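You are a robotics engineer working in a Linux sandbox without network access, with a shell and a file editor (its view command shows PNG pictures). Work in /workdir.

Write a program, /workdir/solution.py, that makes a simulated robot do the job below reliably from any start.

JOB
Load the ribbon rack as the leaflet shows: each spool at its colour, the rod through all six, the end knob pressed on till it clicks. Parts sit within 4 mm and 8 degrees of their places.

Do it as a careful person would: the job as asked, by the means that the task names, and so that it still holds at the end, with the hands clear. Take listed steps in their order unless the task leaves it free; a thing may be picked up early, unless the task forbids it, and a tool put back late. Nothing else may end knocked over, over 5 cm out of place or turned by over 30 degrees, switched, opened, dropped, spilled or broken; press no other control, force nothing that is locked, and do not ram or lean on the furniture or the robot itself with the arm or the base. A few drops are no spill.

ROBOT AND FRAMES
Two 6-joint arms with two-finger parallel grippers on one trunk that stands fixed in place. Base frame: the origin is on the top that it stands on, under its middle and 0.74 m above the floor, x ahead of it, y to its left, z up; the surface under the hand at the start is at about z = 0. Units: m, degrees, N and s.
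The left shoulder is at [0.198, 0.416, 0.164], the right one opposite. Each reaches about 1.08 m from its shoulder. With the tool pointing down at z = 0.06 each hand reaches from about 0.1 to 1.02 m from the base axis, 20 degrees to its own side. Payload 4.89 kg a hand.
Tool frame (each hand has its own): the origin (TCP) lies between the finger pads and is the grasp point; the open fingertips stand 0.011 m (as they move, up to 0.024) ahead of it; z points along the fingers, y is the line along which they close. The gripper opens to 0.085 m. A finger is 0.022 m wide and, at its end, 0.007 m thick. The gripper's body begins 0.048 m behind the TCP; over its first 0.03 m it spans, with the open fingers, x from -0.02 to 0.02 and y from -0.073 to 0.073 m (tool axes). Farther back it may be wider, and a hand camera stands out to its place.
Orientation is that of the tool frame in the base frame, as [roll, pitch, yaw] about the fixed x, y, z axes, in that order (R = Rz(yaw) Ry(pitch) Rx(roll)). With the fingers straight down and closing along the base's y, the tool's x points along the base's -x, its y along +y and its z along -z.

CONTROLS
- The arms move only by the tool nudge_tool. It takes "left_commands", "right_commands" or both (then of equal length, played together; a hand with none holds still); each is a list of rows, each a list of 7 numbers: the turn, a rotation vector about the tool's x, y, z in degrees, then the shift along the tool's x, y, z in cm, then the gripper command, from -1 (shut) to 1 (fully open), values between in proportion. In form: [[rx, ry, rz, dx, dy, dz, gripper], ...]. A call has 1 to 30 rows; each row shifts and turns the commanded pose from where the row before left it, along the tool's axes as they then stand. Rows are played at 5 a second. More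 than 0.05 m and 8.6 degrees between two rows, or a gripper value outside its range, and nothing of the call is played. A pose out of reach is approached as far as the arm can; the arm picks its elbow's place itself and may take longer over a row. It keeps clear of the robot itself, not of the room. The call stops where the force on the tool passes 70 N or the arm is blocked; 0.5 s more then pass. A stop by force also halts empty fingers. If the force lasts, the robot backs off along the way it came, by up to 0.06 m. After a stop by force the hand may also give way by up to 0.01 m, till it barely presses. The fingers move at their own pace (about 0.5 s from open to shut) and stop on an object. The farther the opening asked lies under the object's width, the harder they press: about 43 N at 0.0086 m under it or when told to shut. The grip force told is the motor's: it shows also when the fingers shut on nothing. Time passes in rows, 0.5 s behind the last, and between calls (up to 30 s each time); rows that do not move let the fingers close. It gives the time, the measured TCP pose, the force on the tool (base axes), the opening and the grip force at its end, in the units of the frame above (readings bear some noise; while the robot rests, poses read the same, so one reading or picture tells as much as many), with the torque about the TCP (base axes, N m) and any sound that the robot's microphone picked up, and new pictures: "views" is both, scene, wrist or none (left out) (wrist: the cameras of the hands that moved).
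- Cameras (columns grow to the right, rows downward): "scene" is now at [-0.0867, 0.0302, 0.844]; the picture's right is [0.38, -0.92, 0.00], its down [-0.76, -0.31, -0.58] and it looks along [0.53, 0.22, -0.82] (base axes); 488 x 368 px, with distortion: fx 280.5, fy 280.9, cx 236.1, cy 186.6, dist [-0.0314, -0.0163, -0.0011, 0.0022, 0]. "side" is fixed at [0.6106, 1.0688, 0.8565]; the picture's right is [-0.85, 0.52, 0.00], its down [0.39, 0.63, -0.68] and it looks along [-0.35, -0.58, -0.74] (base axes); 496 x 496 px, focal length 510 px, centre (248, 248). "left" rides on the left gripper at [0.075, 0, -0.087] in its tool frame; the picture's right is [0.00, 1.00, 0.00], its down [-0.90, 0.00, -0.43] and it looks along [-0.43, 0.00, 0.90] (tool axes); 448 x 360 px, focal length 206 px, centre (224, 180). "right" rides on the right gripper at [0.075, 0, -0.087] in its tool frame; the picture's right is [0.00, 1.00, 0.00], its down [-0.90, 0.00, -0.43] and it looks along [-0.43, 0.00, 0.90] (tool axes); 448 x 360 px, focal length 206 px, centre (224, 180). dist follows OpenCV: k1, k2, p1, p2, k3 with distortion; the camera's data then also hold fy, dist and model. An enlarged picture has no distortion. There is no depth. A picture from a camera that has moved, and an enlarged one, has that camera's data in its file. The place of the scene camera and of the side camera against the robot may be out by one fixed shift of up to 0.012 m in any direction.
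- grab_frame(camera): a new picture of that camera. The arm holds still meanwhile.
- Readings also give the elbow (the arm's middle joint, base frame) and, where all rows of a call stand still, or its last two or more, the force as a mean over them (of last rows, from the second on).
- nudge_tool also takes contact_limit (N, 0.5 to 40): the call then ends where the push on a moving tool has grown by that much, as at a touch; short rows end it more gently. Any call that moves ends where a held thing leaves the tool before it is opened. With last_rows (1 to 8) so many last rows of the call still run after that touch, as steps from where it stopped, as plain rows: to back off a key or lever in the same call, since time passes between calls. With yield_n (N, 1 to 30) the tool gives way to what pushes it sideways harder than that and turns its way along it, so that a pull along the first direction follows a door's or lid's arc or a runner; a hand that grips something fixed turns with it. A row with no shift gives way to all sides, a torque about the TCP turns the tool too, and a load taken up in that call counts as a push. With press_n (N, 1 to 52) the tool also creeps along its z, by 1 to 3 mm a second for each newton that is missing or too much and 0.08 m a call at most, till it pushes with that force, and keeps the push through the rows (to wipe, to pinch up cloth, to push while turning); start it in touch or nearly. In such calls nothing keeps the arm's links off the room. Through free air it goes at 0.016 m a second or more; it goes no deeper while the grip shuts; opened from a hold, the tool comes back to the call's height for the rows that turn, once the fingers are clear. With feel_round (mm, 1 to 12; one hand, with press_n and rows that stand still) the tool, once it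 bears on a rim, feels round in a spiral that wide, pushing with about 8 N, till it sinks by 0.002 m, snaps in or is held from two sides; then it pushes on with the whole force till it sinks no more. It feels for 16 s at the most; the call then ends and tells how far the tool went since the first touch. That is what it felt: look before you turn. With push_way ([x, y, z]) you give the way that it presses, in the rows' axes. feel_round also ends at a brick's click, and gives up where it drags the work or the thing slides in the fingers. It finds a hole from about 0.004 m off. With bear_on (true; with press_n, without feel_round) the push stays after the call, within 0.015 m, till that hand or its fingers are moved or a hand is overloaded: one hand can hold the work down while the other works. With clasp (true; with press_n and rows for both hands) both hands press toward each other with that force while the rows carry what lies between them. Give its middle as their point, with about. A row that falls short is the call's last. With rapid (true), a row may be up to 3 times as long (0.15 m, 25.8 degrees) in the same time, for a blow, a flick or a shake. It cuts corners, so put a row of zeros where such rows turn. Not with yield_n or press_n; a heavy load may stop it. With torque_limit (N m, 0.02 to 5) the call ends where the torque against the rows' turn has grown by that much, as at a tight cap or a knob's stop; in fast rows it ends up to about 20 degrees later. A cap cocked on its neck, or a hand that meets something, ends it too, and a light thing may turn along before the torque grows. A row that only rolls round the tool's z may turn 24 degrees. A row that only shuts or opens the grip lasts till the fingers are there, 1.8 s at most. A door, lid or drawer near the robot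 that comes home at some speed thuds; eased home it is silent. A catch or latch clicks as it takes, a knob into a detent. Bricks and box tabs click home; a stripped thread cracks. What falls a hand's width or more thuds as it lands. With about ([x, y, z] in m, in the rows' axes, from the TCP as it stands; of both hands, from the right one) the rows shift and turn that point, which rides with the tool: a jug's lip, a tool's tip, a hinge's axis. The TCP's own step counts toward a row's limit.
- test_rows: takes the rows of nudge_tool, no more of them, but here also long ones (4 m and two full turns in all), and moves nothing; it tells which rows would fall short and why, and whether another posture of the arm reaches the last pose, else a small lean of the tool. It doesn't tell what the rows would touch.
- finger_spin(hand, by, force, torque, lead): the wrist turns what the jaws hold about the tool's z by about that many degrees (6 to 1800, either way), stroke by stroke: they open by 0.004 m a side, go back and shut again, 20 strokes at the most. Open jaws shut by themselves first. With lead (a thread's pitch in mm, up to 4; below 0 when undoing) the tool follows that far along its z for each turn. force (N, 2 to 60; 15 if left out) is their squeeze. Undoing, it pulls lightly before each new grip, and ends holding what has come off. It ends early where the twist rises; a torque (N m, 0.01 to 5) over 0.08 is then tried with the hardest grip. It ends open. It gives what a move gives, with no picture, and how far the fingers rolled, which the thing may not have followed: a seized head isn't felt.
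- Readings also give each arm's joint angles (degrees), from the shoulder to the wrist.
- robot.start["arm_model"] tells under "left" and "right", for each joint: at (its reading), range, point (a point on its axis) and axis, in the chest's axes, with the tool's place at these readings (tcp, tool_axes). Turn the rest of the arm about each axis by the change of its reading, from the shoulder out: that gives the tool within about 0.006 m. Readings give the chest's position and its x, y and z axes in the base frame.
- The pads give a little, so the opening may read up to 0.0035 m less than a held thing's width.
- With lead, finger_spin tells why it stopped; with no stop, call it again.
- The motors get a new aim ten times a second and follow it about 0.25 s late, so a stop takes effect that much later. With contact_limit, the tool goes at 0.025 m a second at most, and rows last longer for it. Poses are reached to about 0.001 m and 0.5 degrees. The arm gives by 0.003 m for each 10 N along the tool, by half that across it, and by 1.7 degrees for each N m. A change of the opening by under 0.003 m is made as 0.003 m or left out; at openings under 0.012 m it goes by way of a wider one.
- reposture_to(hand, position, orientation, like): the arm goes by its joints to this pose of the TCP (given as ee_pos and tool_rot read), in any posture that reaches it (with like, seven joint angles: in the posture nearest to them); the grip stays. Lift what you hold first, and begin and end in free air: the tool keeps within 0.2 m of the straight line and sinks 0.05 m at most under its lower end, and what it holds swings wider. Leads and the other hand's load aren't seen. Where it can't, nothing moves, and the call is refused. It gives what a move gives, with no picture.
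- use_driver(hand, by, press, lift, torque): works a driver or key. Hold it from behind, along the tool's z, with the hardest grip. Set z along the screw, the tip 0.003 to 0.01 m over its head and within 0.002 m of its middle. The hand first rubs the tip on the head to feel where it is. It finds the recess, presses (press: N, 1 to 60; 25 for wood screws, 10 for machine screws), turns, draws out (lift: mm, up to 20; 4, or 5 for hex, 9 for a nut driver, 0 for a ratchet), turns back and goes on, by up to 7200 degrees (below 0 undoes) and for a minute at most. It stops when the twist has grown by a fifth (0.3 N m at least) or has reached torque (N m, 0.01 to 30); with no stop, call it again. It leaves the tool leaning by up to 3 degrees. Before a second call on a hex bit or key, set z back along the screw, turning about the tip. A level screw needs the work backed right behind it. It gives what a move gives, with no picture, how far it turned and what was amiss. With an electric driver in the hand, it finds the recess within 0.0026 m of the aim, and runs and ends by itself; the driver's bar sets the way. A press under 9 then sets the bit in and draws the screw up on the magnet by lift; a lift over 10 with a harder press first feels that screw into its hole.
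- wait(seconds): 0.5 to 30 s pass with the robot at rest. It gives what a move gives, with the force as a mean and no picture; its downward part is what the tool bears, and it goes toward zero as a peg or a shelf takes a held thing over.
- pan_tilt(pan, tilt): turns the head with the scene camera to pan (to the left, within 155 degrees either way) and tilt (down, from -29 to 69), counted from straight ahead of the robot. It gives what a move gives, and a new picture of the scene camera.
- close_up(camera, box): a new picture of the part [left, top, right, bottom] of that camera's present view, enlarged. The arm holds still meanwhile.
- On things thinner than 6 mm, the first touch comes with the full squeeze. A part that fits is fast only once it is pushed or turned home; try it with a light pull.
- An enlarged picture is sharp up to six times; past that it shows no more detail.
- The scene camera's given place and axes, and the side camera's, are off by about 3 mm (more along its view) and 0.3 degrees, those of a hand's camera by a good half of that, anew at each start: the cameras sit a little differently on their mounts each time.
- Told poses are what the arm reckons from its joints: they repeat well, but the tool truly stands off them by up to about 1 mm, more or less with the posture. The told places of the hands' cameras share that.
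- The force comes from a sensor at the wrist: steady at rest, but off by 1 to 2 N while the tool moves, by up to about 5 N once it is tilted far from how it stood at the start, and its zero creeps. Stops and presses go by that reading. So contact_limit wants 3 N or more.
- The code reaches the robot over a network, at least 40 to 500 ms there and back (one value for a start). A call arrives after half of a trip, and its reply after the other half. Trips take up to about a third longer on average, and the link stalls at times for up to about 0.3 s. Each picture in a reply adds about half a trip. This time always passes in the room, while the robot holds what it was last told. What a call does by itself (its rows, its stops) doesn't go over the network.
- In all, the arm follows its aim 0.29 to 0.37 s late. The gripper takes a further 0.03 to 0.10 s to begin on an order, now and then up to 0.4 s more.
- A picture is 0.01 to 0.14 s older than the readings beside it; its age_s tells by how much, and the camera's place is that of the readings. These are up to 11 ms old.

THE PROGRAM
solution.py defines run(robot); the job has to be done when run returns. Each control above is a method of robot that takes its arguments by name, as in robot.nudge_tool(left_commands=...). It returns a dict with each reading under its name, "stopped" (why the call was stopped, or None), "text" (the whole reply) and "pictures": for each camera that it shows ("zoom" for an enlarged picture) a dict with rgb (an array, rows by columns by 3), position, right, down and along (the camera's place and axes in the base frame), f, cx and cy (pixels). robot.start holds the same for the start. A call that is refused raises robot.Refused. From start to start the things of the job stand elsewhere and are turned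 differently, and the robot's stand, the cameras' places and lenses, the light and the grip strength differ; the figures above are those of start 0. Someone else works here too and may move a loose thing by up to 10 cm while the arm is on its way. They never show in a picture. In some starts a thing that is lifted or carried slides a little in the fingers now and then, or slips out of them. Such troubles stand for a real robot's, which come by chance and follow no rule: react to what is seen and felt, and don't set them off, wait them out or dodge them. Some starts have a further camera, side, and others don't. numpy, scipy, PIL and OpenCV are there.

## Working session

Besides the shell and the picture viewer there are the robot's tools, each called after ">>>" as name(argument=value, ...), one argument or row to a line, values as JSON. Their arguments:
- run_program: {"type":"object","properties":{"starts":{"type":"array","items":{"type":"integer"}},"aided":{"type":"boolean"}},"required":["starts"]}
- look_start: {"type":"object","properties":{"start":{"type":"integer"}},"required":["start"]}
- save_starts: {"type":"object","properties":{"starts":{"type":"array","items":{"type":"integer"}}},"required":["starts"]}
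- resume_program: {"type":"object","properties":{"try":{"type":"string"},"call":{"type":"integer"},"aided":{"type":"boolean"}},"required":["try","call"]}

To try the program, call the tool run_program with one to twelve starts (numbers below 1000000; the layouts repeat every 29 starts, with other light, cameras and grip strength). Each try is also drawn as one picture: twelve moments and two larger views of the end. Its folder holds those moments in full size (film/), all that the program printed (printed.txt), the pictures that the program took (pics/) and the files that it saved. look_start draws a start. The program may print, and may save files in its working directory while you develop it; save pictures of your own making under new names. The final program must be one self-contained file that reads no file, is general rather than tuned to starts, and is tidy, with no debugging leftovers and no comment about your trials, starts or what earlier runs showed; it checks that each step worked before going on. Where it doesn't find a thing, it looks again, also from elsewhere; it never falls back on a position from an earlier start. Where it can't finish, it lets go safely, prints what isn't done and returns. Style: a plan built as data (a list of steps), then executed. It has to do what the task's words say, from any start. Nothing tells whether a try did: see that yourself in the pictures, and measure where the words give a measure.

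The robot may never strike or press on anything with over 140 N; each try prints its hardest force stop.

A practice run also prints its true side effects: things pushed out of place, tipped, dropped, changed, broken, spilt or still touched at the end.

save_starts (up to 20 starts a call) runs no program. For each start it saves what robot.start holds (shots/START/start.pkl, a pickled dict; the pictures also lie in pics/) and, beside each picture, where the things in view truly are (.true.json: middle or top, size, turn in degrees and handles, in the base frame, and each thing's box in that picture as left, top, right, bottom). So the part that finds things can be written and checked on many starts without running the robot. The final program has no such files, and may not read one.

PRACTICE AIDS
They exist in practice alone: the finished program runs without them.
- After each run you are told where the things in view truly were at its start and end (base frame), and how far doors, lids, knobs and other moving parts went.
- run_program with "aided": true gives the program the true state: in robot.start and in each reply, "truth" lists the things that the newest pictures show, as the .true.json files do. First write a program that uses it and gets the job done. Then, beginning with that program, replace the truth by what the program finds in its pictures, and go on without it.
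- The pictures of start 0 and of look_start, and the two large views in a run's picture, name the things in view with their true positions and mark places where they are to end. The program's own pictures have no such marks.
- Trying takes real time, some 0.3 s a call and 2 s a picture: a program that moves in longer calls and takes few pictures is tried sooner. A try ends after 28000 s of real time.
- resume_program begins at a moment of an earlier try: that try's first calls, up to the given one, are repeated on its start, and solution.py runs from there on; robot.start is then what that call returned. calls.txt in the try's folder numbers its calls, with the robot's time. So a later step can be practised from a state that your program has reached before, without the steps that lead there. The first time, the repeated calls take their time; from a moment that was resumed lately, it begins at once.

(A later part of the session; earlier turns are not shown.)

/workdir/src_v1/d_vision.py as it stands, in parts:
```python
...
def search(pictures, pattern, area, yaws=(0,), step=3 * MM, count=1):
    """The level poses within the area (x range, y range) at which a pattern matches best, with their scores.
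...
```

>>> run_program(
  starts=[58,59,65,74,75,77,78,79,81,83,84,85],
  aided=true,
)

```text
start 58: the program ran to its end; ended at 790 s after 403 calls; force stops 0; side effects: none; picture: runs/016_start58/film.png
truly, at the start (base frame, m): ribbon rack middle [0.338, 0.327, 0.04], turned -107.0 degrees; red ribbon spool middle [0.203, 0.082, 0.02], turned -100.0 degrees; orange ribbon spool middle [0.399, 0.531, 0.022], turned 61.0 degrees; yellow ribbon spool middle [0.197, 0.18, 0.019], turned 55.0 degrees; green ribbon spool middle [0.319, 0.666, 0.022], turned 77.0 degrees; blue ribbon spool middle [0.4, 0.697, 0.022], turned 5.0 degrees; purple ribbon spool middle [0.256, 0.584, 0.022], turned 95.0 degrees; spool rod middle [0.458, 0.138, 0.03], turned 180.0 degrees; rod end knob middle [0.487, 0.533, 0.02], turned 115.0 degrees; storage label middle [0.267, 0.825, 0.075], turned -90.0 degrees; label feeder middle [0.293, 0.825, 0.038], turned -90.0 degrees; washing soda box middle [0.317, 0.965, 0.018], turned 3.0 degrees; rod rest middle [0.457, 0.14, 0.02], turned -90.0 degrees; liner box middle [0.317, 1.05, 0.02], turned -2.0 degrees; polishing cloth middle [0.285, -0.185, 0.019], its own corners [[0.326, -0.287, 0.002], [0.292, -0.167, 0.001], [0.291, -0.086, 0.001], [0.172, -0.256, 0.001]], 35% lying open; grey work board middle [0.472, 0.34, 0.005], turned -90.0 degrees
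truly, at the end (base frame, m): ribbon rack middle [0.34, 0.336, 0.04], turned -107.0 degrees; red ribbon spool middle [0.368, 0.41, 0.051], turned -17.0 degrees; orange ribbon spool middle [0.359, 0.379, 0.051], turned 163.0 degrees; yellow ribbon spool middle [0.35, 0.349, 0.051], turned 163.0 degrees; green ribbon spool middle [0.341, 0.319, 0.051], turned -17.0 degrees; blue ribbon spool middle [0.332, 0.289, 0.051], turned -17.0 degrees; purple ribbon spool middle [0.322, 0.258, 0.051], turned -17.0 degrees; spool rod middle [0.344, 0.33, 0.053], turned 163.0 degrees; rod end knob middle [0.379, 0.448, 0.053], turned 163.0 degrees; rod rest middle [0.457, 0.14, 0.02], turned -90.0 degrees; polishing cloth middle [0.285, -0.185, 0.019], its own corners [[0.326, -0.287, 0.002], [0.292, -0.167, 0.001], [0.291, -0.086, 0.001], [0.172, -0.256, 0.001]], 35% lying open; grey work board middle [0.472, 0.34, 0.005], turned -90.0 degrees; ribbon rack leaflet middle [0.631, 0.34, 0.142], turned -90.0 degrees
Could not push the rod through: the rack is not where it was.
Could not press the knob on at the red end: the knob does not lie in the fingers as it was taken.
The rack is loaded and the knob has clicked.

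start 59: the program ran to its end; ended at 706 s after 371 calls; force stops 0; side effects: none; picture: runs/016_start59/film.png
truly, at the start (base frame, m): ribbon rack middle [0.311, -0.166, 0.04], turned -14.0 degrees; red ribbon spool middle [0.188, -0.589, 0.018], turned -24.0 degrees; orange ribbon spool middle [0.371, -0.031, 0.022], turned -89.0 degrees; yellow ribbon spool middle [0.198, -0.483, 0.021], turned 0.0 degrees; green ribbon spool middle [0.212, 0.09, 0.022], turned -73.0 degrees; blue ribbon spool middle [0.383, 0.052, 0.022], turned -117.0 degrees; purple ribbon spool middle [0.204, -0.034, 0.022], turned -121.0 degrees; spool rod middle [0.451, -0.453, 0.03], turned -179.0 degrees; rod end knob middle [0.463, -0.003, 0.02], turned -45.0 degrees; storage label middle [0.267, 0.225, 0.075], turned -90.0 degrees; label feeder middle [0.293, 0.225, 0.038], turned -90.0 degrees; washing soda box middle [0.317, 0.365, 0.018], turned 3.0 degrees; polishing cloth middle [0.285, -0.785, 0.019], its own corners [[0.327, -0.887, 0.002], [0.292, -0.767, 0.001], [0.291, -0.686, 0.001], [0.172, -0.856, 0.001]], 35% lying open; carton leaflet middle [0.515, 0.54, 0.133], turned -90.0 degrees
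truly, at the end (base frame, m): ribbon rack middle [0.323, -0.225, 0.04], turned -77.0 degrees; red ribbon spool middle [0.31, -0.144, 0.051], turned 13.0 degrees; orange ribbon spool middle [0.317, -0.175, 0.051], turned -167.0 degrees; yellow ribbon spool middle [0.325, -0.206, 0.051], turned -167.0 degrees; green ribbon spool middle [0.332, -0.238, 0.051], turned -167.0 degrees; blue ribbon spool middle [0.339, -0.269, 0.051], turned -167.0 degrees; purple ribbon spool middle [0.346, -0.3, 0.051], turned -167.0 degrees; spool rod middle [0.329, -0.227, 0.053], turned -167.0 degrees; rod end knob middle [0.301, -0.108, 0.053], turned 13.0 degrees; carton leaflet middle [0.515, 0.54, 0.133], turned -90.0 degrees; grey work board middle [0.463, -0.25, 0.005], turned -89.0 degrees; ribbon rack leaflet middle [0.622, -0.249, 0.142], turned -89.0 degrees; liner box middle [0.317, 0.45, 0.02], turned -2.0 degrees
Could not put the blue spool at its dot: the right hand fell short of its aim.
The rack is loaded and the knob has clicked.

start 65: the program ran to its end; ended at 788 s after 408 calls; force stops 0; side effects: none; picture: runs/016_start65/film.png
truly, at the start (base frame, m): ribbon rack middle [0.322, -0.177, 0.04], turned -178.0 degrees; red ribbon spool middle [0.282, -0.535, 0.022], turned 109.0 degrees; orange ribbon spool middle [0.338, -0.026, 0.022], turned 25.0 degrees; yellow ribbon spool middle [0.162, -0.489, 0.022], turned -156.0 degrees; green ribbon spool middle [0.146, 0.059, 0.019], turned 138.0 degrees; blue ribbon spool middle [0.329, 0.115, 0.022], turned 22.0 degrees; purple ribbon spool middle [0.195, -0.04, 0.022], turned -122.0 degrees; spool rod middle [0.406, -0.428, 0.03], turned -180.0 degrees; rod end knob middle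 [0.411, 0.028, 0.02], turned 14.0 degrees; ribbon rack leaflet middle [0.578, -0.225, 0.142], turned -90.0 degrees; grey work board middle [0.42, -0.226, 0.005], turned -90.0 degrees; rod rest middle [0.406, -0.426, 0.02], turned -90.0 degrees
truly, at the end (base frame, m): ribbon rack middle [0.307, -0.219, 0.04], turned -90.0 degrees; red ribbon spool middle [0.313, -0.138, 0.051], turned -180.0 degrees; orange ribbon spool middle [0.313, -0.17, 0.051], turned 0.0 degrees; yellow ribbon spool middle [0.313, -0.202, 0.051], turned 0.0 degrees; green ribbon spool middle [0.313, -0.234, 0.051], turned 0.0 degrees; blue ribbon spool middle [0.313, -0.266, 0.051], turned 0.0 degrees; purple ribbon spool middle [0.313, -0.298, 0.051], turned 0.0 degrees; spool rod middle [0.313, -0.223, 0.053], turned -180.0 degrees; rod end knob middle [0.313, -0.101, 0.053], turned 0.0 degrees; carton leaflet middle [0.466, 0.59, 0.133], turned -90.0 degrees; ribbon rack leaflet middle [0.578, -0.225, 0.142], turned -90.0 degrees; grey work board middle [0.42, -0.226, 0.005], turned -90.0 degrees; rod rest middle [0.406, -0.426, 0.02], turned -90.0 degrees; liner box middle [0.267, 0.5, 0.02], turned -2.0 degrees
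Could not put the yellow spool at its dot: the right hand was stopped on its way: stopped in row 2 (right hand): the held thing left the tool; the commanded pose is now the measured one.
Could not let go: the yellow spool has slipped out of the fingers.
Could not check the knob: the left hand fell short of its aim.
The rack is loaded and the knob has clicked.

start 74: the program ran to its end; ended at 636 s after 345 calls; force stops 0; side effects: none; picture: runs/016_start74/film.png
truly, at the start (base frame, m): ribbon rack middle [0.375, 0.352, 0.04], turned -20.0 degrees; red ribbon spool middle [0.198, -0.011, 0.022], turned 8.0 degrees; orange ribbon spool middle [0.371, 0.483, 0.022], turned -164.0 degrees; yellow ribbon spool middle [0.174, 0.167, 0.019], turned -62.0 degrees; green ribbon spool middle [0.22, 0.649, 0.022], turned -108.0 degrees; blue ribbon spool middle [0.343, 0.657, 0.022], turned 146.0 degrees; purple ribbon spool middle [0.274, 0.512, 0.022], turned -96.0 degrees; spool rod middle [0.437, 0.125, 0.03], turned 179.0 degrees; rod end knob middle [0.469, 0.545, 0.02], turned 95.0 degrees; storage label middle [0.267, 0.825, 0.075], turned -90.0 degrees; rod rest middle [0.436, 0.128, 0.02], turned -91.0 degrees; label feeder middle [0.293, 0.825, 0.038], turned -90.0 degrees; washing soda box middle [0.317, 0.965, 0.018], turned 3.0 degrees; liner box middle [0.317, 1.05, 0.02], turned -2.0 degrees; polishing cloth middle [0.285, -0.185, 0.019], its own corners [[0.326, -0.287, 0.002], [0.292, -0.167, 0.001], [0.291, -0.086, 0.001], [0.172, -0.256, 0.001]], 35% lying open; ribbon rack leaflet middle [0.614, 0.324, 0.142], turned -91.0 degrees
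truly, at the end (base frame, m): ribbon rack middle [0.344, 0.307, 0.04], turned -104.0 degrees; red ribbon spool middle [0.369, 0.384, 0.051], turned -14.0 degrees; orange ribbon spool middle [0.362, 0.353, 0.051], turned 166.0 degrees; yellow ribbon spool middle [0.354, 0.32, 0.051], turned -14.0 degrees; green ribbon spool middle [0.346, 0.289, 0.051], turned 166.0 degrees; blue ribbon spool middle [0.339, 0.26, 0.051], turned 166.0 degrees; purple ribbon spool middle [0.331, 0.227, 0.051], turned 167.0 degrees; spool rod middle [0.349, 0.302, 0.053], turned 166.0 degrees; rod end knob middle [0.378, 0.421, 0.053], turned 166.0 degrees; ribbon rack leaflet middle [0.614, 0.324, 0.142], turned -91.0 degrees; grey work board middle [0.455, 0.328, 0.005], turned -91.0 degrees; polishing cloth middle [0.285, -0.185, 0.019], its own corners [[0.326, -0.287, 0.002], [0.292, -0.167, 0.001], [0.291, -0.086, 0.001], [0.172, -0.256, 0.001]], 35% lying open; rod rest middle [0.436, 0.128, 0.02], turned -91.0 degrees
The rack is loaded and the knob has clicked.

start 75: the program ran to its end; ended at 602 s after 328 calls; force stops 0; side effects: none; picture: runs/016_start75/film.png
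truly, at the start (base frame, m): ribbon rack middle [0.393, 0.373, 0.04], turned 167.0 degrees; red ribbon spool middle [0.306, -0.032, 0.022], turned -141.0 degrees; orange ribbon spool middle [0.426, 0.581, 0.022], turned 22.0 degrees; yellow ribbon spool middle [0.213, 0.167, 0.022], turned -124.0 degrees; green ribbon spool middle [0.263, 0.638, 0.022], turned -93.0 degrees; blue ribbon spool middle [0.372, 0.7, 0.022], turned -29.0 degrees; purple ribbon spool middle [0.269, 0.546, 0.022], turned 52.0 degrees; spool rod middle [0.458, 0.138, 0.03], turned 180.0 degrees; rod end knob middle [0.449, 0.468, 0.02], turned -94.0 degrees; storage label middle [0.267, 0.825, 0.075], turned -90.0 degrees; label feeder middle [0.293, 0.825, 0.038], turned -90.0 degrees; washing soda box middle [0.317, 0.965, 0.018], turned 3.0 degrees; liner box middle [0.317, 1.05, 0.02], turned -2.0 degrees; rod rest middle [0.457, 0.14, 0.02], turned -90.0 degrees; carton leaflet middle [0.516, 1.14, 0.133], turned -90.0 degrees; polishing cloth middle [0.285, -0.185, 0.019], its own corners [[0.326, -0.287, 0.002], [0.292, -0.167, 0.001], [0.291, -0.086, 0.001], [0.172, -0.256, 0.001]], 35% lying open
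truly, at the end (base frame, m): ribbon rack middle [0.363, 0.384, 0.04], turned -90.0 degrees; red ribbon spool middle [0.369, 0.465, 0.051], turned 179.0 degrees; orange ribbon spool middle [0.369, 0.433, 0.051], turned 179.0 degrees; yellow ribbon spool middle [0.369, 0.401, 0.051], turned -1.0 degrees; green ribbon spool middle [0.368, 0.369, 0.051], turned 179.0 degrees; blue ribbon spool middle [0.368, 0.337, 0.051], turned -1.0 degrees; purple ribbon spool middle [0.368, 0.306, 0.051], turned 180.0 degrees; spool rod middle [0.369, 0.38, 0.053], turned 179.0 degrees; rod end knob middle [0.37, 0.503, 0.053], turned 179.0 degrees; ribbon rack leaflet middle [0.631, 0.34, 0.142], turned -90.0 degrees; grey work board middle [0.472, 0.34, 0.005], turned -90.0 degrees; polishing cloth middle [0.285, -0.185, 0.019], its own corners [[0.326, -0.287, 0.002], [0.292, -0.167, 0.001], [0.291, -0.086, 0.001], [0.172, -0.256, 0.001]], 35% lying open; rod rest middle [0.458, 0.14, 0.02], turned -90.0 degrees
The rack is loaded and the knob has clicked.

start 77: the program ran to its end; ended at 667 s after 318 calls; force stops 0; side effects: none; picture: runs/016_start77/film.png
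truly, at the start (base frame, m): ribbon rack middle [0.352, 0.339, 0.04], turned -104.0 degrees; red ribbon spool middle [0.337, -0.033, 0.022], turned 85.0 degrees; orange ribbon spool middle [0.384, 0.53, 0.022], turned 68.0 degrees; yellow ribbon spool middle [0.199, 0.105, 0.019], turned -128.0 degrees; green ribbon spool middle [0.196, 0.655, 0.019], turned -68.0 degrees; blue ribbon spool middle [0.363, 0.61, 0.022], turned 6.0 degrees; purple ribbon spool middle [0.292, 0.56, 0.022], turned -90.0 degrees; spool rod middle [0.458, 0.138, 0.03], turned 180.0 degrees; rod end knob middle [0.446, 0.519, 0.02], turned 178.0 degrees; rod rest middle [0.457, 0.14, 0.02], turned -90.0 degrees; polishing cloth middle [0.285, -0.185, 0.019], its own corners [[0.326, -0.287, 0.002], [0.292, -0.167, 0.001], [0.291, -0.086, 0.001], [0.172, -0.256, 0.001]], 35% lying open; ribbon rack leaflet middle [0.631, 0.34, 0.142], turned -90.0 degrees; grey work board middle [0.472, 0.34, 0.005], turned -90.0 degrees; storage label middle [0.267, 0.825, 0.075], turned -90.0 degrees; label feeder middle [0.293, 0.825, 0.038], turned -90.0 degrees
truly, at the end (base frame, m): ribbon rack middle [0.352, 0.345, 0.04], turned -104.0 degrees; red ribbon spool middle [0.378, 0.422, 0.051], turned 165.0 degrees; orange ribbon spool middle [0.37, 0.391, 0.051], turned -14.0 degrees; yellow ribbon spool middle [0.363, 0.361, 0.051], turned -14.0 degrees; green ribbon spool middle [0.355, 0.33, 0.051], turned 166.0 degrees; blue ribbon spool middle [0.347, 0.299, 0.051], turned 166.0 degrees; purple ribbon spool middle [0.339, 0.268, 0.051], turned 166.0 degrees; spool rod middle [0.357, 0.34, 0.053], turned 166.0 degrees; rod end knob middle [0.388, 0.459, 0.053], turned -14.0 degrees; ribbon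 rack leaflet middle [0.631, 0.34, 0.142], turned -90.0 degrees; grey work board middle [0.472, 0.34, 0.005], turned -90.0 degrees; polishing cloth middle [0.285, -0.185, 0.019], its own corners [[0.326, -0.287, 0.002], [0.292, -0.167, 0.001], [0.291, -0.086, 0.001], [0.172, -0.256, 0.001]], 35% lying open; rod rest middle [0.457, 0.14, 0.02], turned -90.0 degrees
The rack is loaded and the knob has clicked.

start 78: the program ran to its end; ended at 613 s after 342 calls; force stops 0; side effects: none; picture: runs/016_start78/film.png
truly, at the start (base frame, m): ribbon rack middle [0.333, 0.407, 0.04], turned -113.0 degrees; red ribbon spool middle [0.237, -0.021, 0.022], turned -55.0 degrees; orange ribbon spool middle [0.376, 0.579, 0.022], turned -90.0 degrees; yellow ribbon spool middle [0.259, 0.193, 0.022], turned 40.0 degrees; green ribbon spool middle [0.238, 0.666, 0.022], turned -150.0 degrees; blue ribbon spool middle [0.427, 0.733, 0.022], turned 134.0 degrees; purple ribbon spool middle [0.286, 0.579, 0.022], turned -90.0 degrees; spool rod middle [0.45, 0.156, 0.03], turned 180.0 degrees; rod end knob middle [0.475, 0.55, 0.02], turned -61.0 degrees; storage label middle [0.267, 0.825, 0.075], turned -90.0 degrees; label feeder middle [0.293, 0.825, 0.038], turned -90.0 degrees; rod rest middle [0.449, 0.158, 0.02], turned -90.0 degrees; washing soda box middle [0.317, 0.965, 0.018], turned 3.0 degrees; liner box middle [0.317, 1.05, 0.02], turned -2.0 degrees; polishing cloth middle [0.285, -0.185, 0.019], its own corners [[0.326, -0.287, 0.002], [0.292, -0.167, 0.001], [0.291, -0.086, 0.001], [0.172, -0.256, 0.001]], 35% lying open
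truly, at the end (base frame, m): ribbon rack middle [0.386, 0.393, 0.04], turned -102.0 degrees; red ribbon spool middle [0.409, 0.471, 0.051], turned -12.0 degrees; orange ribbon spool middle [0.402, 0.44, 0.051], turned -12.0 degrees; yellow ribbon spool middle [0.395, 0.408, 0.051], turned 168.0 degrees; green ribbon spool middle [0.388, 0.377, 0.051], turned -12.0 degrees; blue ribbon spool middle [0.382, 0.346, 0.051], turned 168.0 degrees; purple ribbon spool middle [0.375, 0.315, 0.051], turned 167.0 degrees; spool rod middle [0.391, 0.388, 0.053], turned 168.0 degrees; rod end knob middle [0.417, 0.508, 0.053], turned 168.0 degrees; ribbon rack leaflet middle [0.624, 0.357, 0.142], turned -90.0 degrees; grey work board middle [0.465, 0.358, 0.005], turned -90.0 degrees; polishing cloth middle [0.285, -0.185, 0.019], its own corners [[0.326, -0.287, 0.002], [0.292, -0.167, 0.001], [0.291, -0.086, 0.001], [0.172, -0.256, 0.001]], 35% lying open; rod rest middle [0.449, 0.158, 0.02], turned -90.0 degrees
The rack is loaded and the knob has clicked.

start 79: the program ran to its end; ended at 777 s after 357 calls; force stops 0; side effects: none; picture: runs/016_start79/film.png
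truly, at the start (base frame, m): ribbon rack middle [0.31, 0.338, 0.04], turned -89.0 degrees; red ribbon spool middle [0.208, -0.014, 0.022], turned -155.0 degrees; orange ribbon spool middle [0.361, 0.505, 0.022], turned -63.0 degrees; yellow ribbon spool middle [0.287, 0.112, 0.022], turned -115.0 degrees; green ribbon spool middle [0.228, 0.682, 0.022], turned -164.0 degrees; blue ribbon spool middle [0.34, 0.638, 0.022], turned -89.0 degrees; purple ribbon spool middle [0.208, 0.471, 0.022], turned -116.0 degrees; spool rod middle [0.426, 0.117, 0.03], turned -179.0 degrees; rod end knob middle [0.421, 0.588, 0.02], turned -71.0 degrees; storage label middle [0.267, 0.825, 0.075], turned -90.0 degrees; rod rest middle [0.425, 0.12, 0.02], turned -89.0 degrees; label feeder middle [0.293, 0.825, 0.038], turned -90.0 degrees; washing soda box middle [0.317, 0.965, 0.018], turned 3.0 degrees; liner box middle [0.317, 1.05, 0.02], turned -2.0 degrees; polishing cloth middle [0.285, -0.185, 0.019], its own corners [[0.326, -0.287, 0.002], [0.292, -0.167, 0.001], [0.291, -0.086, 0.001], [0.172, -0.256, 0.001]], 35% lying open; ribbon rack leaflet middle [0.595, 0.323, 0.142], turned -89.0 degrees
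truly, at the end (base frame, m): ribbon rack middle [0.345, 0.313, 0.04], turned -101.0 degrees; red ribbon spool middle [0.366, 0.391, 0.051], turned 169.0 degrees; orange ribbon spool middle [0.36, 0.36, 0.051], turned -11.0 degrees; yellow ribbon spool middle [0.354, 0.329, 0.051], turned -11.0 degrees; green ribbon spool middle [0.347, 0.297, 0.051], turned 169.0 degrees; blue ribbon spool middle [0.341, 0.266, 0.051], turned 169.0 degrees; purple ribbon spool middle [0.335, 0.235, 0.051], turned 169.0 degrees; spool rod middle [0.35, 0.308, 0.053], turned 169.0 degrees; rod end knob middle [0.373, 0.428, 0.053], turned -11.0 degrees; ribbon rack leaflet middle [0.595, 0.323, 0.142], turned -89.0 degrees; grey work board middle [0.436, 0.32, 0.005], turned -89.0 degrees; polishing cloth middle [0.285, -0.185, 0.019], its own corners [[0.326, -0.287, 0.002], [0.292, -0.167, 0.001], [0.291, -0.086, 0.001], [0.172, -0.256, 0.001]], 35% lying open; rod rest middle [0.425, 0.12, 0.02], turned -89.0 degrees
The rack is loaded and the knob has clicked.

start 81: the program ran to its end; ended at 571 s after 319 calls; force stops 0; side effects: none; picture: runs/016_start81/film.png
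truly, at the start (base frame, m): ribbon rack middle [0.331, 0.36, 0.04], turned -92.0 degrees; red ribbon spool middle [0.212, 0.058, 0.022], turned 167.0 degrees; orange ribbon spool middle [0.354, 0.534, 0.022], turned -92.0 degrees; yellow ribbon spool middle [0.238, 0.197, 0.022], turned -106.0 degrees; green ribbon spool middle [0.252, 0.647, 0.022], turned -65.0 degrees; blue ribbon spool middle [0.377, 0.659, 0.022], turned -92.0 degrees; purple ribbon spool middle [0.266, 0.544, 0.022], turned 134.0 degrees; spool rod middle [0.436, 0.134, 0.03], turned 178.0 degrees; rod end knob middle [0.418, 0.443, 0.02], turned -144.0 degrees; storage label middle [0.267, 0.825, 0.075], turned -90.0 degrees; label feeder middle [0.293, 0.825, 0.038], turned -90.0 degrees; rod rest middle [0.435, 0.137, 0.02], turned -92.0 degrees; washing soda box middle [0.317, 0.965, 0.018], turned 3.0 degrees; liner box middle [0.317, 1.05, 0.02], turned -2.0 degrees; ribbon rack leaflet middle [0.615, 0.331, 0.142], turned -92.0 degrees; grey work board middle [0.457, 0.336, 0.005], turned -92.0 degrees
truly, at the end (base frame, m): ribbon rack middle [0.331, 0.37, 0.04], turned -92.0 degrees; red ribbon spool middle [0.339, 0.451, 0.051], turned 178.0 degrees; orange ribbon spool middle [0.338, 0.419, 0.051], turned -2.0 degrees; yellow ribbon spool middle [0.338, 0.387, 0.051], turned -2.0 degrees; green ribbon spool middle [0.337, 0.355, 0.051], turned 178.0 degrees; blue ribbon spool middle [0.336, 0.322, 0.051], turned 178.0 degrees; purple ribbon spool middle [0.335, 0.291, 0.051], turned -2.0 degrees; spool rod middle [0.337, 0.366, 0.053], turned 178.0 degrees; rod end knob middle [0.34, 0.488, 0.053], turned -2.0 degrees; ribbon rack leaflet middle [0.615, 0.331, 0.142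], turned -92.0 degrees; grey work board middle [0.457, 0.336, 0.005], turned -92.0 degrees; polishing cloth middle [0.285, -0.185, 0.019], its own corners [[0.326, -0.287, 0.002], [0.292, -0.167, 0.001], [0.291, -0.086, 0.001], [0.172, -0.256, 0.001]], 35% lying open; rod rest middle [0.436, 0.137, 0.02], turned -92.0 degrees
The rack is loaded and the knob has clicked.

start 83: the program ran to its end; ended at 768 s after 363 calls; force stops 0; side effects: none; picture: runs/016_start83/film.png
truly, at the start (base frame, m): ribbon rack middle [0.362, -0.173, 0.04], turned -170.0 degrees; red ribbon spool middle [0.221, -0.577, 0.022], turned -118.0 degrees; orange ribbon spool middle [0.349, -0.051, 0.022], turned 16.0 degrees; yellow ribbon spool middle [0.202, -0.481, 0.022], turned -44.0 degrees; green ribbon spool middle [0.311, 0.073, 0.022], turned 119.0 degrees; blue ribbon spool middle [0.419, 0.137, 0.02], turned -47.0 degrees; purple ribbon spool middle [0.196, 0.035, 0.019], turned 163.0 degrees; spool rod middle [0.447, -0.467, 0.03], turned 179.0 degrees; rod end knob middle [0.445, 0.017, 0.02], turned -110.0 degrees; polishing cloth middle [0.285, -0.785, 0.019], its own corners [[0.327, -0.887, 0.002], [0.292, -0.767, 0.001], [0.291, -0.686, 0.001], [0.172, -0.856, 0.001]], 35% lying open; polishing kit leaflet middle [0.496, -1.12, 0.133], turned -90.0 degrees; storage label middle [0.267, 0.225, 0.075], turned -90.0 degrees; label feeder middle [0.293, 0.225, 0.038], turned -90.0 degrees; detailing brush middle [0.335, -1.105, 0.009], turned 175.0 degrees; ribbon rack leaflet middle [0.623, -0.267, 0.142], turned -91.0 degrees; washing soda box middle [0.317, 0.365, 0.018], turned 3.0 degrees
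truly, at the end (base frame, m): ribbon rack middle [0.322, -0.251, 0.04], turned -78.0 degrees; red ribbon spool middle [0.311, -0.17, 0.051], turned 12.0 degrees; orange ribbon spool middle [0.318, -0.201, 0.051], turned 12.0 degrees; yellow ribbon spool middle [0.325, -0.234, 0.051], turned 12.0 degrees; green ribbon spool middle [0.331, -0.264, 0.051], turned 12.0 degrees; blue ribbon spool middle [0.337, -0.296, 0.051], turned 12.0 degrees; purple ribbon spool middle [0.344, -0.327, 0.051], turned 12.0 degrees; spool rod middle [0.329, -0.253, 0.053], turned -168.0 degrees; rod end knob middle [0.304, -0.133, 0.053], turned -168.0 degrees; carton leaflet middle [0.515, 0.54, 0.133], turned -90.0 degrees; grey work board middle [0.465, -0.265, 0.005], turned -91.0 degrees; ribbon rack leaflet middle [0.623, -0.267, 0.142], turned -91.0 degrees; liner box middle [0.317, 0.45, 0.02], turned -2.0 degrees
Could not check the knob: the left hand fell short of its aim.
The rack is loaded and the knob has clicked.

start 84: the program ran to its end; ended at 715 s after 341 calls; force stops 0; side effects: none; picture: runs/016_start84/film.png
truly, at the start (base frame, m): ribbon rack middle [0.335, 0.359, 0.04], turned -91.0 degrees; red ribbon spool middle [0.289, 0.076, 0.022], turned -140.0 degrees; orange ribbon spool middle [0.364, 0.529, 0.022], turned -69.0 degrees; yellow ribbon spool middle [0.293, 0.183, 0.022], turned 163.0 degrees; green ribbon spool middle [0.216, 0.664, 0.022], turned -121.0 degrees; blue ribbon spool middle [0.379, 0.658, 0.022], turned -91.0 degrees; purple ribbon spool middle [0.253, 0.577, 0.022], turned 166.0 degrees; spool rod middle [0.441, 0.134, 0.03], turned 179.0 degrees; rod end knob middle [0.435, 0.586, 0.02],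 turned 112.0 degrees; storage label middle [0.267, 0.825, 0.075], turned -90.0 degrees; rod rest middle [0.44, 0.136, 0.02], turned -91.0 degrees; label feeder middle [0.293, 0.825, 0.038], turned -90.0 degrees; washing soda box middle [0.317, 0.965, 0.018], turned 3.0 degrees; liner box middle [0.317, 1.05, 0.02], turned -2.0 degrees; polishing cloth middle [0.285, -0.185, 0.019], its own corners [[0.326, -0.287, 0.002], [0.292, -0.167, 0.001], [0.291, -0.086, 0.001], [0.172, -0.256, 0.001]], 35% lying open; ribbon rack leaflet middle [0.619, 0.332, 0.142], turned -91.0 degrees
truly, at the end (base frame, m): ribbon rack middle [0.445, 0.417, 0.04], turned -103.0 degrees; red ribbon spool middle [0.469, 0.495, 0.051], turned -13.0 degrees; orange ribbon spool middle [0.462, 0.464, 0.051], turned 167.0 degrees; yellow ribbon spool middle [0.455, 0.433, 0.051], turned 167.0 degrees; green ribbon spool middle [0.447, 0.401, 0.051], turned 167.0 degrees; blue ribbon spool middle [0.44, 0.371, 0.051], turned 167.0 degrees; purple ribbon spool middle [0.433, 0.339, 0.051], turned -13.0 degrees; spool rod middle [0.45, 0.412, 0.053], turned 167.0 degrees; rod end knob middle [0.478, 0.532, 0.053], turned 167.0 degrees; ribbon rack leaflet middle [0.619, 0.332, 0.142], turned -91.0 degrees; grey work board middle [0.46, 0.336, 0.005], turned -91.0 degrees; rod rest middle [0.442, 0.136, 0.02], turned -91.0 degrees; polishing cloth middle [0.285, -0.185, 0.019], its own corners [[0.326, -0.287, 0.002], [0.292, -0.167, 0.001], [0.291, -0.086, 0.001], [0.172, -0.256, 0.001]], 35% lying open
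The rack is loaded and the knob has clicked.

start 85: the program ran to its end; ended at 933 s after 479 calls; force stops 0; side effects: none; picture: runs/016_start85/film.png
truly, at the start (base frame, m): ribbon rack middle [0.379, -0.237, 0.04], turned -169.0 degrees; red ribbon spool middle [0.331, -0.603, 0.022], turned -128.0 degrees; orange ribbon spool middle [0.379, -0.024, 0.022], turned -90.0 degrees; yellow ribbon spool middle [0.202, -0.502, 0.02], turned 159.0 degrees; green ribbon spool middle [0.209, 0.082, 0.022], turned 169.0 degrees; blue ribbon spool middle [0.398, 0.093, 0.022], turned 18.0 degrees; purple ribbon spool middle [0.295, -0.058, 0.022], turned 72.0 degrees; spool rod middle [0.457, -0.446, 0.03], turned -180.0 degrees; rod end knob middle [0.422, -0.087, 0.02], turned 35.0 degrees; rod rest middle [0.456, -0.443, 0.02], turned -90.0 degrees; storage label middle [0.267, 0.225, 0.075], turned -90.0 degrees; ribbon rack leaflet middle [0.629, -0.242, 0.142], turned -90.0 degrees; label feeder middle [0.293, 0.225, 0.038], turned -90.0 degrees; grey work board middle [0.47, -0.243, 0.005], turned -90.0 degrees
truly, at the end (base frame, m): ribbon rack middle [0.326, -0.248, 0.04], turned -77.0 degrees; red ribbon spool middle [0.314, -0.167, 0.051], turned -167.0 degrees; orange ribbon spool middle [0.321, -0.199, 0.051], turned 13.0 degrees; yellow ribbon spool middle [0.327, -0.229, 0.051], turned 13.0 degrees; green ribbon spool middle [0.334, -0.261, 0.051], turned 13.0 degrees; blue ribbon spool middle [0.341, -0.292, 0.051], turned 13.0 degrees; purple ribbon spool middle [0.348, -0.323, 0.051], turned 13.0 degrees; spool rod middle [0.332, -0.25, 0.053], turned -167.0 degrees; rod end knob middle [0.305, -0.131,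 0.053], turned 13.0 degrees; carton leaflet middle [0.516, 0.54, 0.133], turned -90.0 degrees; grey work board middle [0.47, -0.243, 0.005], turned -90.0 degrees; ribbon rack leaflet middle [0.629, -0.242, 0.142], turned -90.0 degrees; liner box middle [0.317, 0.45, 0.02], turned -2.0 degrees; rod rest middle [0.456, -0.443, 0.02], turned -90.0 degrees
Could not press the knob on at the red end: the knob does not click.
The rack is loaded and the knob has clicked.
```

```bash
cd /workdir && cp -r src src_v2 && for s in 58 59 65 83 85; do echo "=========== $s"; grep -n -B9 -A2 '!! TROUBLE' runs/016_start$s/log.txt | cut -c1-230; done
```

```text
=========== 58
328-  #258 t=489.9  {'cl': 5.0} right x4 at [261.2, 51.1, 68.9] miss [-0.3, -1.2, -1.0] 0.33deg F [0.0, -0.5, -0.3] w 9.3  
329-  #259 t=491.0  {'cl': 5.0} right x1 at [261.8, 52.5, 69.0] miss [-0.3, -0.6, -1.1] 0.33deg F [0.0, -0.5, -0.7] w 9.3  
330-  #260 t=496.6  {'cl': 8.0} right x24 at [295.8, 167.8, 70.1] miss [-0.3, 0.7, -0.0] 0.20deg F [0.0, -1.2, -1.1] w 9.3  
331-  #261 t=497.9   right x1 at [295.2, 167.3, 69.6] miss [-0.9, 0.2, -0.5] 0.20deg F [0.1, -0.6, 0.1] w 29.5  
332-  #262 t=499.4   right x3 at [295.4, 167.3, 119.6] miss [-0.7, 0.2, -0.5] 0.20deg F [-0.2, -0.5, -0.8] w 30.1  
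333-== push the rod through (call 262, cpu 13)
334-  #263 t=500.9   right x3 at [295.7, 238.6, 190.4] miss [-1.4, 0.8, -0.2] 0.45deg F [0.0, -0.7, -0.5] w 30.1  
335-  #264 t=None close_up {'camera': 'right', 'box': [51, 0, 332, 226]}   
336-    fit [343.8, 328.7, 9.0] z[0.0, 0.0, 1.0] yaw -106.9 moved [0.6, 2.4, 0.0] found [0.0, 0.38, 1.0, 1.0]
337:!! TROUBLE the rack is not where it was
338-== let go (call 264, cpu 13)
339-  #265 t=502.9 wait {'seconds': 1.0}   
--
462-  #320 t=622.1   right x22 at [298.0, 185.8, 148.0] miss [-1.6, 0.3, -1.5] 0.30deg F [0.1, 0.5, -0.8] w 0.0  
463-  #321 t=626.5  {'cl': 5.0} right x18 at [298.2, 185.7, 64.0] miss [-1.4, 0.2, -0.5] 0.34deg F [0.1, -0.4, -0.2] w 0.0  
464-  #322 t=628.6  {'cl': 5.0} right x6 at [301.8, 196.0, 64.3] miss [-1.1, -0.5, -0.2] 0.30deg F [0.0, -0.8, -0.6] w 0.0  
465-  #323 t=631.9   left x12 at [339.2, 372.2, 169.1] miss [-0.1, -1.8, 0.3] 0.10deg F [0.1, -1.2, 0.5] w 22.0  
466-  #324 t=None close_up {'camera': 'left', 'box': [167, 83, 278, 172]}   
467-    fit [343.4, 329.8, 9.0] z[0.0, 0.0, 1.0] yaw -106.7 moved [0.2, -1.3, 0.0] found [1.0, 1.0, 1.0, 1.0]
468-  #325 t=636.5   left x16 at [390.7, 484.5, 95.9] miss [0.2, -1.9, -0.0] 0.27deg F [0.6, -0.2, -0.1] w 22.0  
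469-  #326 t=None close_up {'camera': 'left', 'box': [169, 178, 268, 257]}   
470-    fit [385.2, 469.2, 81.5] z[-0.291, -0.955, 0.066] yaw 165.3 moved [-1.0, -0.5, -1.8] found [0.59]
471:!! TROUBLE the knob does not lie in the fingers as it was taken
472-== let go (call 326, cpu 15)
473-  #327 t=638.5 wait {'seconds': 1.0}   
=========== 59
247-  #196 t=358.8   left x3 at [333.9, -247.7, 139.4] miss [-1.4, 1.7, 0.2] 0.24deg F [-0.3, 0.1, 0.3] w 68.4  
248-== put the blue spool at its dot (call 196, cpu 13)
249-  #197 t=360.9   right x1 at [551.4, -284.3, 361.3] miss [-0.5, 1.8, 0.6] 0.48deg F [-0.2, -0.7, -0.4] w 76.4  
250-  #198 t=365.6   left x19 at [260.3, 149.8, 557.4] miss [-2.2, 1.5, 0.0] 0.30deg F [0.0, -0.4, 0.2] w 68.4  
251-  #199 t=369.4   right x14 at [375.3, 56.2, 122.1] miss [-2.0, 2.9, 3.0] 0.68deg F [-1.8, 0.6, -0.4] w 76.0  
252-  #200 t=None close_up {'camera': 'right', 'box': [170, 193, 287, 287]}   
253-    locate blue: [383.3, 52.7, 23.1] z[0.0, 0.001, -1.0] yaw -0.0 ERR [0.3, 0.7, 1.1] true yaw -117.0 tilt 0
254-  #201 t=371.5  {'cl': 5.0} right x5 at [374.8, 55.6, 98.6] miss [-2.2, 2.9, 3.1] 0.75deg F [-1.8, 0.6, -0.5] w 76.0  
255-  #202 t=374.7  {'cl': 5.0} right x12 at [374.9, 56.1, 39.2] miss [-2.1, 3.4, 3.7] 0.75deg F [-2.1, 0.4, 0.0] w 76.0  
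256:!! TROUBLE the right hand fell short of its aim
257-== let go (call 202, cpu 14)
258-  #203 t=376.4 wait {'seconds': 1.0}   
=========== 65
167-  #128 t=242.1   right x19 at [169.8, -496.3, 119.7] miss [1.4, -2.6, 1.6] 0.26deg F [1.8, -1.7, 1.6] w 76.1  
168-  #129 t=None close_up {'camera': 'right', 'box': [167, 200, 293, 302]}   
169-    locate yellow: [161.3, -489.7, 23.1] z[-0.005, 0.002, -1.0] yaw 0.0 ERR [-0.7, -0.7, 1.1] true yaw -156.0 tilt 0
170-  #130 t=244.3  {'cl': 5.0} right x5 at [172.2, -497.0, 95.7] miss [1.7, -3.2, 1.7] 0.45deg F [1.1, -2.5, 1.8] w 76.1  
171-  #131 t=247.6  {'cl': 5.0} right x12 at [171.8, -497.0, 35.9] miss [1.3, -3.2, 1.9] 0.45deg F [1.3, -2.3, 1.6] w 76.1  
172-  #132 t=248.7  {'cl': 5.0} right x1 at [171.8, -494.6, 35.1] miss [2.2, -3.1, 2.4] 0.45deg F [1.3, -2.4, 1.9] w 76.1  
173-  #133 t=249.7  {'cl': 5.0} right x1 at [170.9, -494.2, 34.0] miss [2.1, -3.2, 2.1] 0.42deg F [1.4, -2.6, 2.1] w 76.1  
174-  #134 t=251.6   right x1 at [170.5, -494.0, 34.0] miss [1.7, -3.0, 2.1] 0.44deg F [1.4, -2.7, 2.4] w 55.7  
175-  #135 t=253.2   right x2 at [170.4, -493.8, 69.1] miss [1.6, -2.8, 2.2] 0.42deg F [1.4, -2.1, 1.0] w 30.0 STOP stopped in row 2 (right hand): the held thing left the tool; the commanded pose is now the measured one 
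176:!! TROUBLE the right hand was stopped on its way: stopped in row 2 (right hand): the held thing left the tool; the commanded pose is now the measured one
177-== let go (call 135, cpu 9)
178-  #136 t=255.0 wait {'seconds': 1.0}   
179:!! TROUBLE the yellow spool has slipped out of the fingers
180-== let go (call 136, cpu 9)
181-  #137 t=256.7 wait {'seconds': 1.0}   
--
517-  #384 t=742.6   left x1 at [312.4, -86.6, 67.6] miss [1.0, 6.6, 1.3] 0.74deg F [0.2, 12.7, 2.7] w 21.6 right x1 at [313.8, -360.2, 65.2] miss [1.7, -2.8, 0.7] 0.55deg F [-0.1, -12.0, -0.4] w 0.0  
518-  #385 t=743.7   left x1 at [312.4, -87.2, 67.6] miss [1.0, 7.2, 1.3] 0.85deg F [-0.9, 14.9, 3.4] w 21.6 right x1 at [314.4, -359.7, 65.1] miss [2.3, -3.1, 0.6] 0.68deg F [0.0, -15.3, -0.3] w 0.0  ['heard: snap']
519-  #386 t=745.0   left x2 at [312.6, -86.5, 67.3] miss [1.2, 3.1, 1.0] 0.52deg F [-1.2, 1.4, 1.9] w 21.6 right x2 at [314.1, -359.3, 65.2] miss [2.0, 0.5, 0.7] 0.30deg F [0.2, -2.8, -0.3] w 0.0  
520-  #387 t=746.3   left x1 at [312.3, -87.4, 67.3] miss [0.9, 2.2, 1.0] 0.52deg F [-0.4, -1.1, 2.1] w 46.8  
521-  #388 t=748.0   left x4 at [312.4, -54.3, 68.1] miss [0.8, 2.3, 0.9] 0.52deg F [-1.3, -1.8, 2.2] w 46.8 right x4 at [313.9, -370.2, 64.9] miss [1.8, 1.1, 0.4] 0.29deg F [-0.3, 0.7, -0.3] w 0.0  
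522-  #389 t=749.9   left x5 at [312.0, -54.0, 153.5] miss [0.4, 2.6, 1.3] 0.50deg F [-0.6, -1.7, 1.5] w 46.8  
523-  #390 t=751.7   right x5 at [313.5, -370.0, 149.4] miss [1.4, 1.3, -0.1] 0.29deg F [-0.5, 0.3, -0.8] w 0.0  
524-== check the knob (call 390, cpu 19)
525-  #391 t=758.7   left x30 at [554.1, 549.1, 367.4] miss [1.1, -0.7, 6.8] 0.45deg F [-0.7, -1.6, 0.5] w 46.8  
526:!! TROUBLE the left hand fell short of its aim
527-== let go (call 391, cpu 19)
528-  #392 t=760.4 wait {'seconds': 1.0}   
=========== 83
443-  #340 t=718.6   left x1 at [304.3, -130.3, 67.5] miss [-2.7, 5.0, -1.7] 0.80deg F [-0.2, 21.8, 1.5] w 21.5 right x1 at [358.4, -392.4, 67.5] miss [2.8, -6.5, 3.0] 1.12deg F [3.6, -19.7, -0.5] w 0.0  ['heard: snap']
444-  #341 t=720.7   left x5 at [302.3, -123.5, 67.2] miss [-2.1, -1.1, -2.0] 0.36deg F [5.5, -0.9, -0.5] w 21.5 right x5 at [358.3, -395.1, 66.8] miss [1.0, -0.5, 2.3] 0.16deg F [-0.4, 0.6, -0.6] w 0.0  
445-  #342 t=722.1   left x1 at [302.5, -122.4, 66.9] miss [-1.9, -0.0, -2.3] 0.36deg F [4.7, 2.2, -1.2] w 45.5  
446-  #343 t=723.8   left x3 at [295.1, -99.4, 65.2] miss [-2.6, -0.5, -2.0] 0.36deg F [5.4, 1.7, -1.3] w 45.5 right x3 at [360.2, -406.5, 66.6] miss [0.7, -0.6, 2.1] 0.16deg F [0.2, 1.4, -0.3] w 0.0  
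447-  #344 t=725.9   left x5 at [295.0, -99.3, 149.9] miss [-2.7, -0.4, -2.3] 0.36deg F [5.6, 2.3, -1.9] w 45.5  
448-  #345 t=727.9   right x5 at [359.9, -406.4, 151.4] miss [0.4, -0.5, 1.9] 0.24deg F [0.1, 1.0, -0.5] w 0.0  
449-== check the knob (call 345, cpu 18)
450-  #346 t=735.1   left x30 at [522.3, 486.6, 360.2] miss [-5.5, 0.4, -0.6] 0.30deg F [0.7, -0.3, 0.0] w 45.5  
451-  #347 t=736.7   left x3 at [547.1, 550.2, 360.6] miss [-5.7, 0.4, -0.2] 0.46deg F [0.4, -0.5, -0.2] w 45.5  
452:!! TROUBLE the left hand fell short of its aim
453-== let go (call 347, cpu 18)
454-  #348 t=738.6 wait {'seconds': 1.0}   
=========== 85
503-  #397 t=776.2   left x1 at [305.4, -128.1, 67.7] miss [-1.4, 8.8, -1.7] 1.22deg F [-6.1, 26.8, 1.0] w 22.0 right x1 at [362.9, -387.5, 65.2] miss [2.3, -5.2, 0.7] 0.90deg F [4.9, -27.9, -2.7] w 0.0  
504-  #398 t=777.3   left x1 at [305.4, -128.3, 67.7] miss [-1.6, 9.8, -1.7] 1.41deg F [-8.1, 30.9, 1.7] w 22.0 right x1 at [362.7, -387.5, 65.4] miss [2.3, -6.0, 0.9] 1.10deg F [5.9, -33.6, -2.3] w 0.0  
505-  #399 t=778.5   left x1 at [305.5, -128.4, 67.8] miss [-1.8, 10.8, -1.6] 1.54deg F [-7.5, 34.0, 1.9] w 22.0 right x1 at [362.8, -387.6, 65.3] miss [2.5, -6.9, 0.8] 1.10deg F [6.1, -33.8, -2.7] w 0.0  
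506-  #400 t=779.7   left x1 at [305.5, -128.5, 67.8] miss [-2.1, 11.9, -1.6] 1.73deg F [-8.9, 39.0, 2.6] w 22.0 right x1 at [362.6, -387.6, 65.5] miss [2.5, -7.7, 1.0] 1.21deg F [7.3, -38.3, -2.9] w 0.0  
507-  #401 t=780.8   left x1 at [305.2, -129.0, 68.0] miss [-2.6, 12.6, -1.4] 1.85deg F [-8.1, 41.9, 2.7] w 22.0 right x1 at [363.3, -387.5, 65.9] miss [3.4, -8.4, 1.4] 1.31deg F [7.3, -41.2, -2.5] w 0.0  
508-  #402 t=782.0   left x1 at [305.4, -129.4, 68.0] miss [-2.7, 13.3, -1.4] 2.04deg F [-9.8, 46.1, 3.5] w 22.0 right x1 at [363.5, -387.8, 66.4] miss [3.8, -9.4, 1.9] 1.51deg F [8.4, -46.0, -2.3] w 0.0  
509-  #403 t=783.2   left x1 at [305.7, -129.3, 68.1] miss [-2.6, 14.6, -1.3] 2.33deg F [-11.8, 50.8, 4.1] w 22.0 right x1 at [363.4, -387.9, 66.3] miss [3.8, -10.3, 1.8] 1.61deg F [9.4, -48.1, -2.7] w 0.0  
510-  #404 t=784.3   left x1 at [305.7, -129.5, 68.2] miss [-2.9, 15.6, -1.2] 2.46deg F [-10.6, 53.6, 4.5] w 22.0 right x1 at [363.9, -388.1, 66.5] miss [4.5, -11.3, 2.0] 1.71deg F [9.7, -50.7, -2.7] w 0.0  
511-  #405 t=786.8   left x7 at [304.7, -126.9, 68.3] miss [0.3, -0.5, -1.1] 0.11deg F [0.5, -0.6, -2.5] w 22.0 right x7 at [362.3, -387.5, 65.0] miss [0.1, 1.8, 0.5] 0.10deg F [0.3, -3.4, -0.9] w 0.0  
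512:!! TROUBLE the knob does not click
513-== let go (call 405, cpu 16)
514-  #406 t=788.7 wait {'seconds': 1.0}   
```

```bash
cd /workdir && grep -h -o 'stopped[^"]*' runs/016_start65/calls.txt | sed 's/[0-9.]\+/N/g' | sort | uniq -c | sort -rn | head; head -c 1500 runs/016_start65/calls.txt; echo; python3 - <<'E'
import re
for s in (65,):
    for l in open(f'/workdir/runs/016_start{s}/log.txt'):
        m = re.search(r'#(\d+) .*?left x(\d+) at (\[.*?\]) miss (\[.*?\]) ([\d.]+)deg F (\[.*?\])', l)
        if m and (int(m[2]) > 9 or 'STOP' in l): print(m[1], 'x'+m[2], m[3], m[4], m[5], m[6], 'STOP' if 'STOP' in l else '')
E
```

```text
1 1.6 s nudge_tool
2 3.7 s nudge_tool
3 3.9 s grab_frame
4 7.3 s nudge_tool
5 7.5 s grab_frame
6 9.5 s nudge_tool
7 9.7 s close_up
8 12.9 s nudge_tool
9 13.2 s close_up
10 15.6 s nudge_tool
11 15.8 s close_up
12 20.1 s nudge_tool
13 20.3 s close_up
14 23.8 s nudge_tool
15 24.0 s close_up
16 27.4 s nudge_tool
17 27.6 s close_up
18 34.7 s nudge_tool
19 36.4 s nudge_tool
20 36.6 s close_up
21 40.6 s nudge_tool
22 43.3 s nudge_tool
23 43.5 s close_up
24 47.8 s nudge_tool
25 48.0 s close_up
26 51.6 s nudge_tool
27 51.9 s close_up
28 55.3 s nudge_tool
29 55.6 s close_up
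30 59.0 s nudge_tool
31 59.3 s close_up
32 61.7 s nudge_tool
33 61.9 s close_up
34 66.8 s nudge_tool
35 67.1 s close_up
36 70.5 s nudge_tool
37 70.7 s close_up
38 74.3 s nudge_tool
39 77.2 s nudge_tool
40 80.9 s nudge_tool
41 81.2 s close_up
42 83.4 s nudge_tool
43 86.7 s nudge_tool
44 87.8 s nudge_tool
45 88.8 s nudge_tool
46 89.9 s nudge_tool
47 91.8 s nudge_tool
48 93.2 s nudge_tool
49 97.1 s nudge_tool
50 98.7 s nudge_tool
51 100.8 s nudge_tool
52 102.0 s nudge_tool
53 103.6 s nudge_tool
54 105.2 s nudge_tool
55 106.5 s nudge_tool
56 106.8 s close_up
57 110.4 s nudge_tool
58 113.7 s nudge_tool
59 117.6 s nudge_tool
60 117.8 s close_up
61 119.8 s nudge_tool
62 123.1 s nudge_tool
63 124.2 s nudge_tool
64 125.3 s nudge_tool
65 127.2 s nudge_tool
66 128.4 s nudge_tool
67 134.1 s nudge_tool
68 135.7 s nudge_tool
69 137.7 s nudge_tool
70 139.0 s nudge_tool
71 140.5 s nudge_tool
72 142.2 s nudge_tool
73 145.3 s nudge_t
4 x12 [299.6, 349.6, 399.9] [-0.4, -0.4, -0.1] 0.22 [0.0, 0.0, 0.3] 
8 x11 [278.4, -19.5, 352.6] [-0.3, -1.0, -0.6] 0.33 [-0.1, 0.8, 0.2] 
12 x16 [301.8, -159.7, 167.9] [0.2, -0.1, -0.9] 0.14 [0.0, 0.3, 0.0] 
14 x12 [340.9, -159.4, 167.9] [1.1, 0.2, -0.9] 0.25 [-0.2, 0.4, 0.2] 
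16 x12 [340.7, -121.7, 167.8] [0.9, -0.2, -1.0] 0.14 [0.2, -0.3, -0.2] 
18 x30 [302.2, -126.6, 167.6] [0.1, -0.2, -1.2] 0.19 [0.3, 0.0, 0.3] 
21 x14 [499.8, 163.4, 359.9] [-0.6, 0.1, -0.7] 0.33 [-0.1, 0.0, 0.2] 
40 x14 [321.5, -184.2, 126.8] [0.3, 0.1, -1.6] 0.36 [-0.4, 0.6, 0.3] 
43 x12 [321.7, -183.5, 42.0] [0.6, -0.6, -1.4] 0.25 [0.1, 0.1, 0.7] 
49 x13 [313.1, -224.5, 67.3] [0.1, -0.5, -1.1] 0.32 [-0.5, 0.5, -2.3] 
51 x8 [313.2, -224.6, 43.4] [0.2, -0.6, 8.0] 0.32 [-0.1, 0.0, -1.5] STOP
58 x12 [419.1, 58.2, 361.2] [0.1, 0.1, 0.6] 0.11 [-0.8, -0.1, 0.0] 
73 x11 [394.9, 370.0, 558.5] [-0.4, -1.1, 1.2] 0.35 [-0.7, -0.4, 0.1] 
146 x15 [276.9, -18.7, 354.0] [-1.8, -0.2, 0.8] 0.14 [0.0, 0.4, 0.9] 
224 x16 [283.2, -1.0, 129.3] [-0.4, 1.6, -0.5] 0.46 [0.1, 0.2, 1.8] 
227 x12 [280.8, -5.5, 45.2] [0.7, 1.5, 0.3] 0.36 [0.6, 0.3, 0.9] 
231 x12 [311.4, -238.4, 131.4] [-0.4, 1.4, -1.1] 0.14 [0.0, 0.4, 0.3] 
237 x11 [313.3, -238.2, 58.4] [0.7, 1.7, 3.9] 0.13 [0.9, 0.2, 1.0] STOP
241 x20 [325.0, 209.3, 560.1] [-0.9, -0.7, 2.8] 0.42 [0.2, -0.2, 0.1] 
323 x18 [331.0, -302.1, 155.4] [-1.1, 1.7, -1.0] 0.84 [-0.3, -0.5, 1.6] 
325 x29 [316.9, -335.7, 166.0] [-0.2, 1.6, -0.7] 0.55 [-0.2, 0.4, 1.6] 
328 x30 [311.6, -121.4, 152.6] [-0.0, 2.0, 0.6] 0.47 [-0.5, -1.2, 0.8] 
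330 x17 [311.3, -92.7, 65.6] [0.4, 2.2, 0.6] 0.63 [-0.4, -0.7, 1.1] 
352 x11 [418.5, 58.6, 363.5] [-0.5, 0.5, 2.9] 0.37 [-0.5, -1.3, 0.3] 
356 x25 [411.6, 17.4, 122.6] [0.4, 2.4, 2.2] 0.77 [-1.1, 0.0, -0.7] 
359 x12 [412.4, 17.3, 37.5] [0.8, 3.3, 2.1] 0.81 [-0.4, 0.4, -1.2] 
365 x10 [500.1, 163.4, 365.2] [-0.3, 0.1, 4.6] 0.65 [-0.1, -0.9, 0.1] 
372 x15 [289.3, -202.4, 168.5] [-0.9, 2.2, -0.3] 0.37 [0.3, -0.6, 0.5] 
391 x30 [554.1, 549.1, 367.4] [1.1, -0.7, 6.8] 0.45 [-0.7, -1.6, 0.5] 
```

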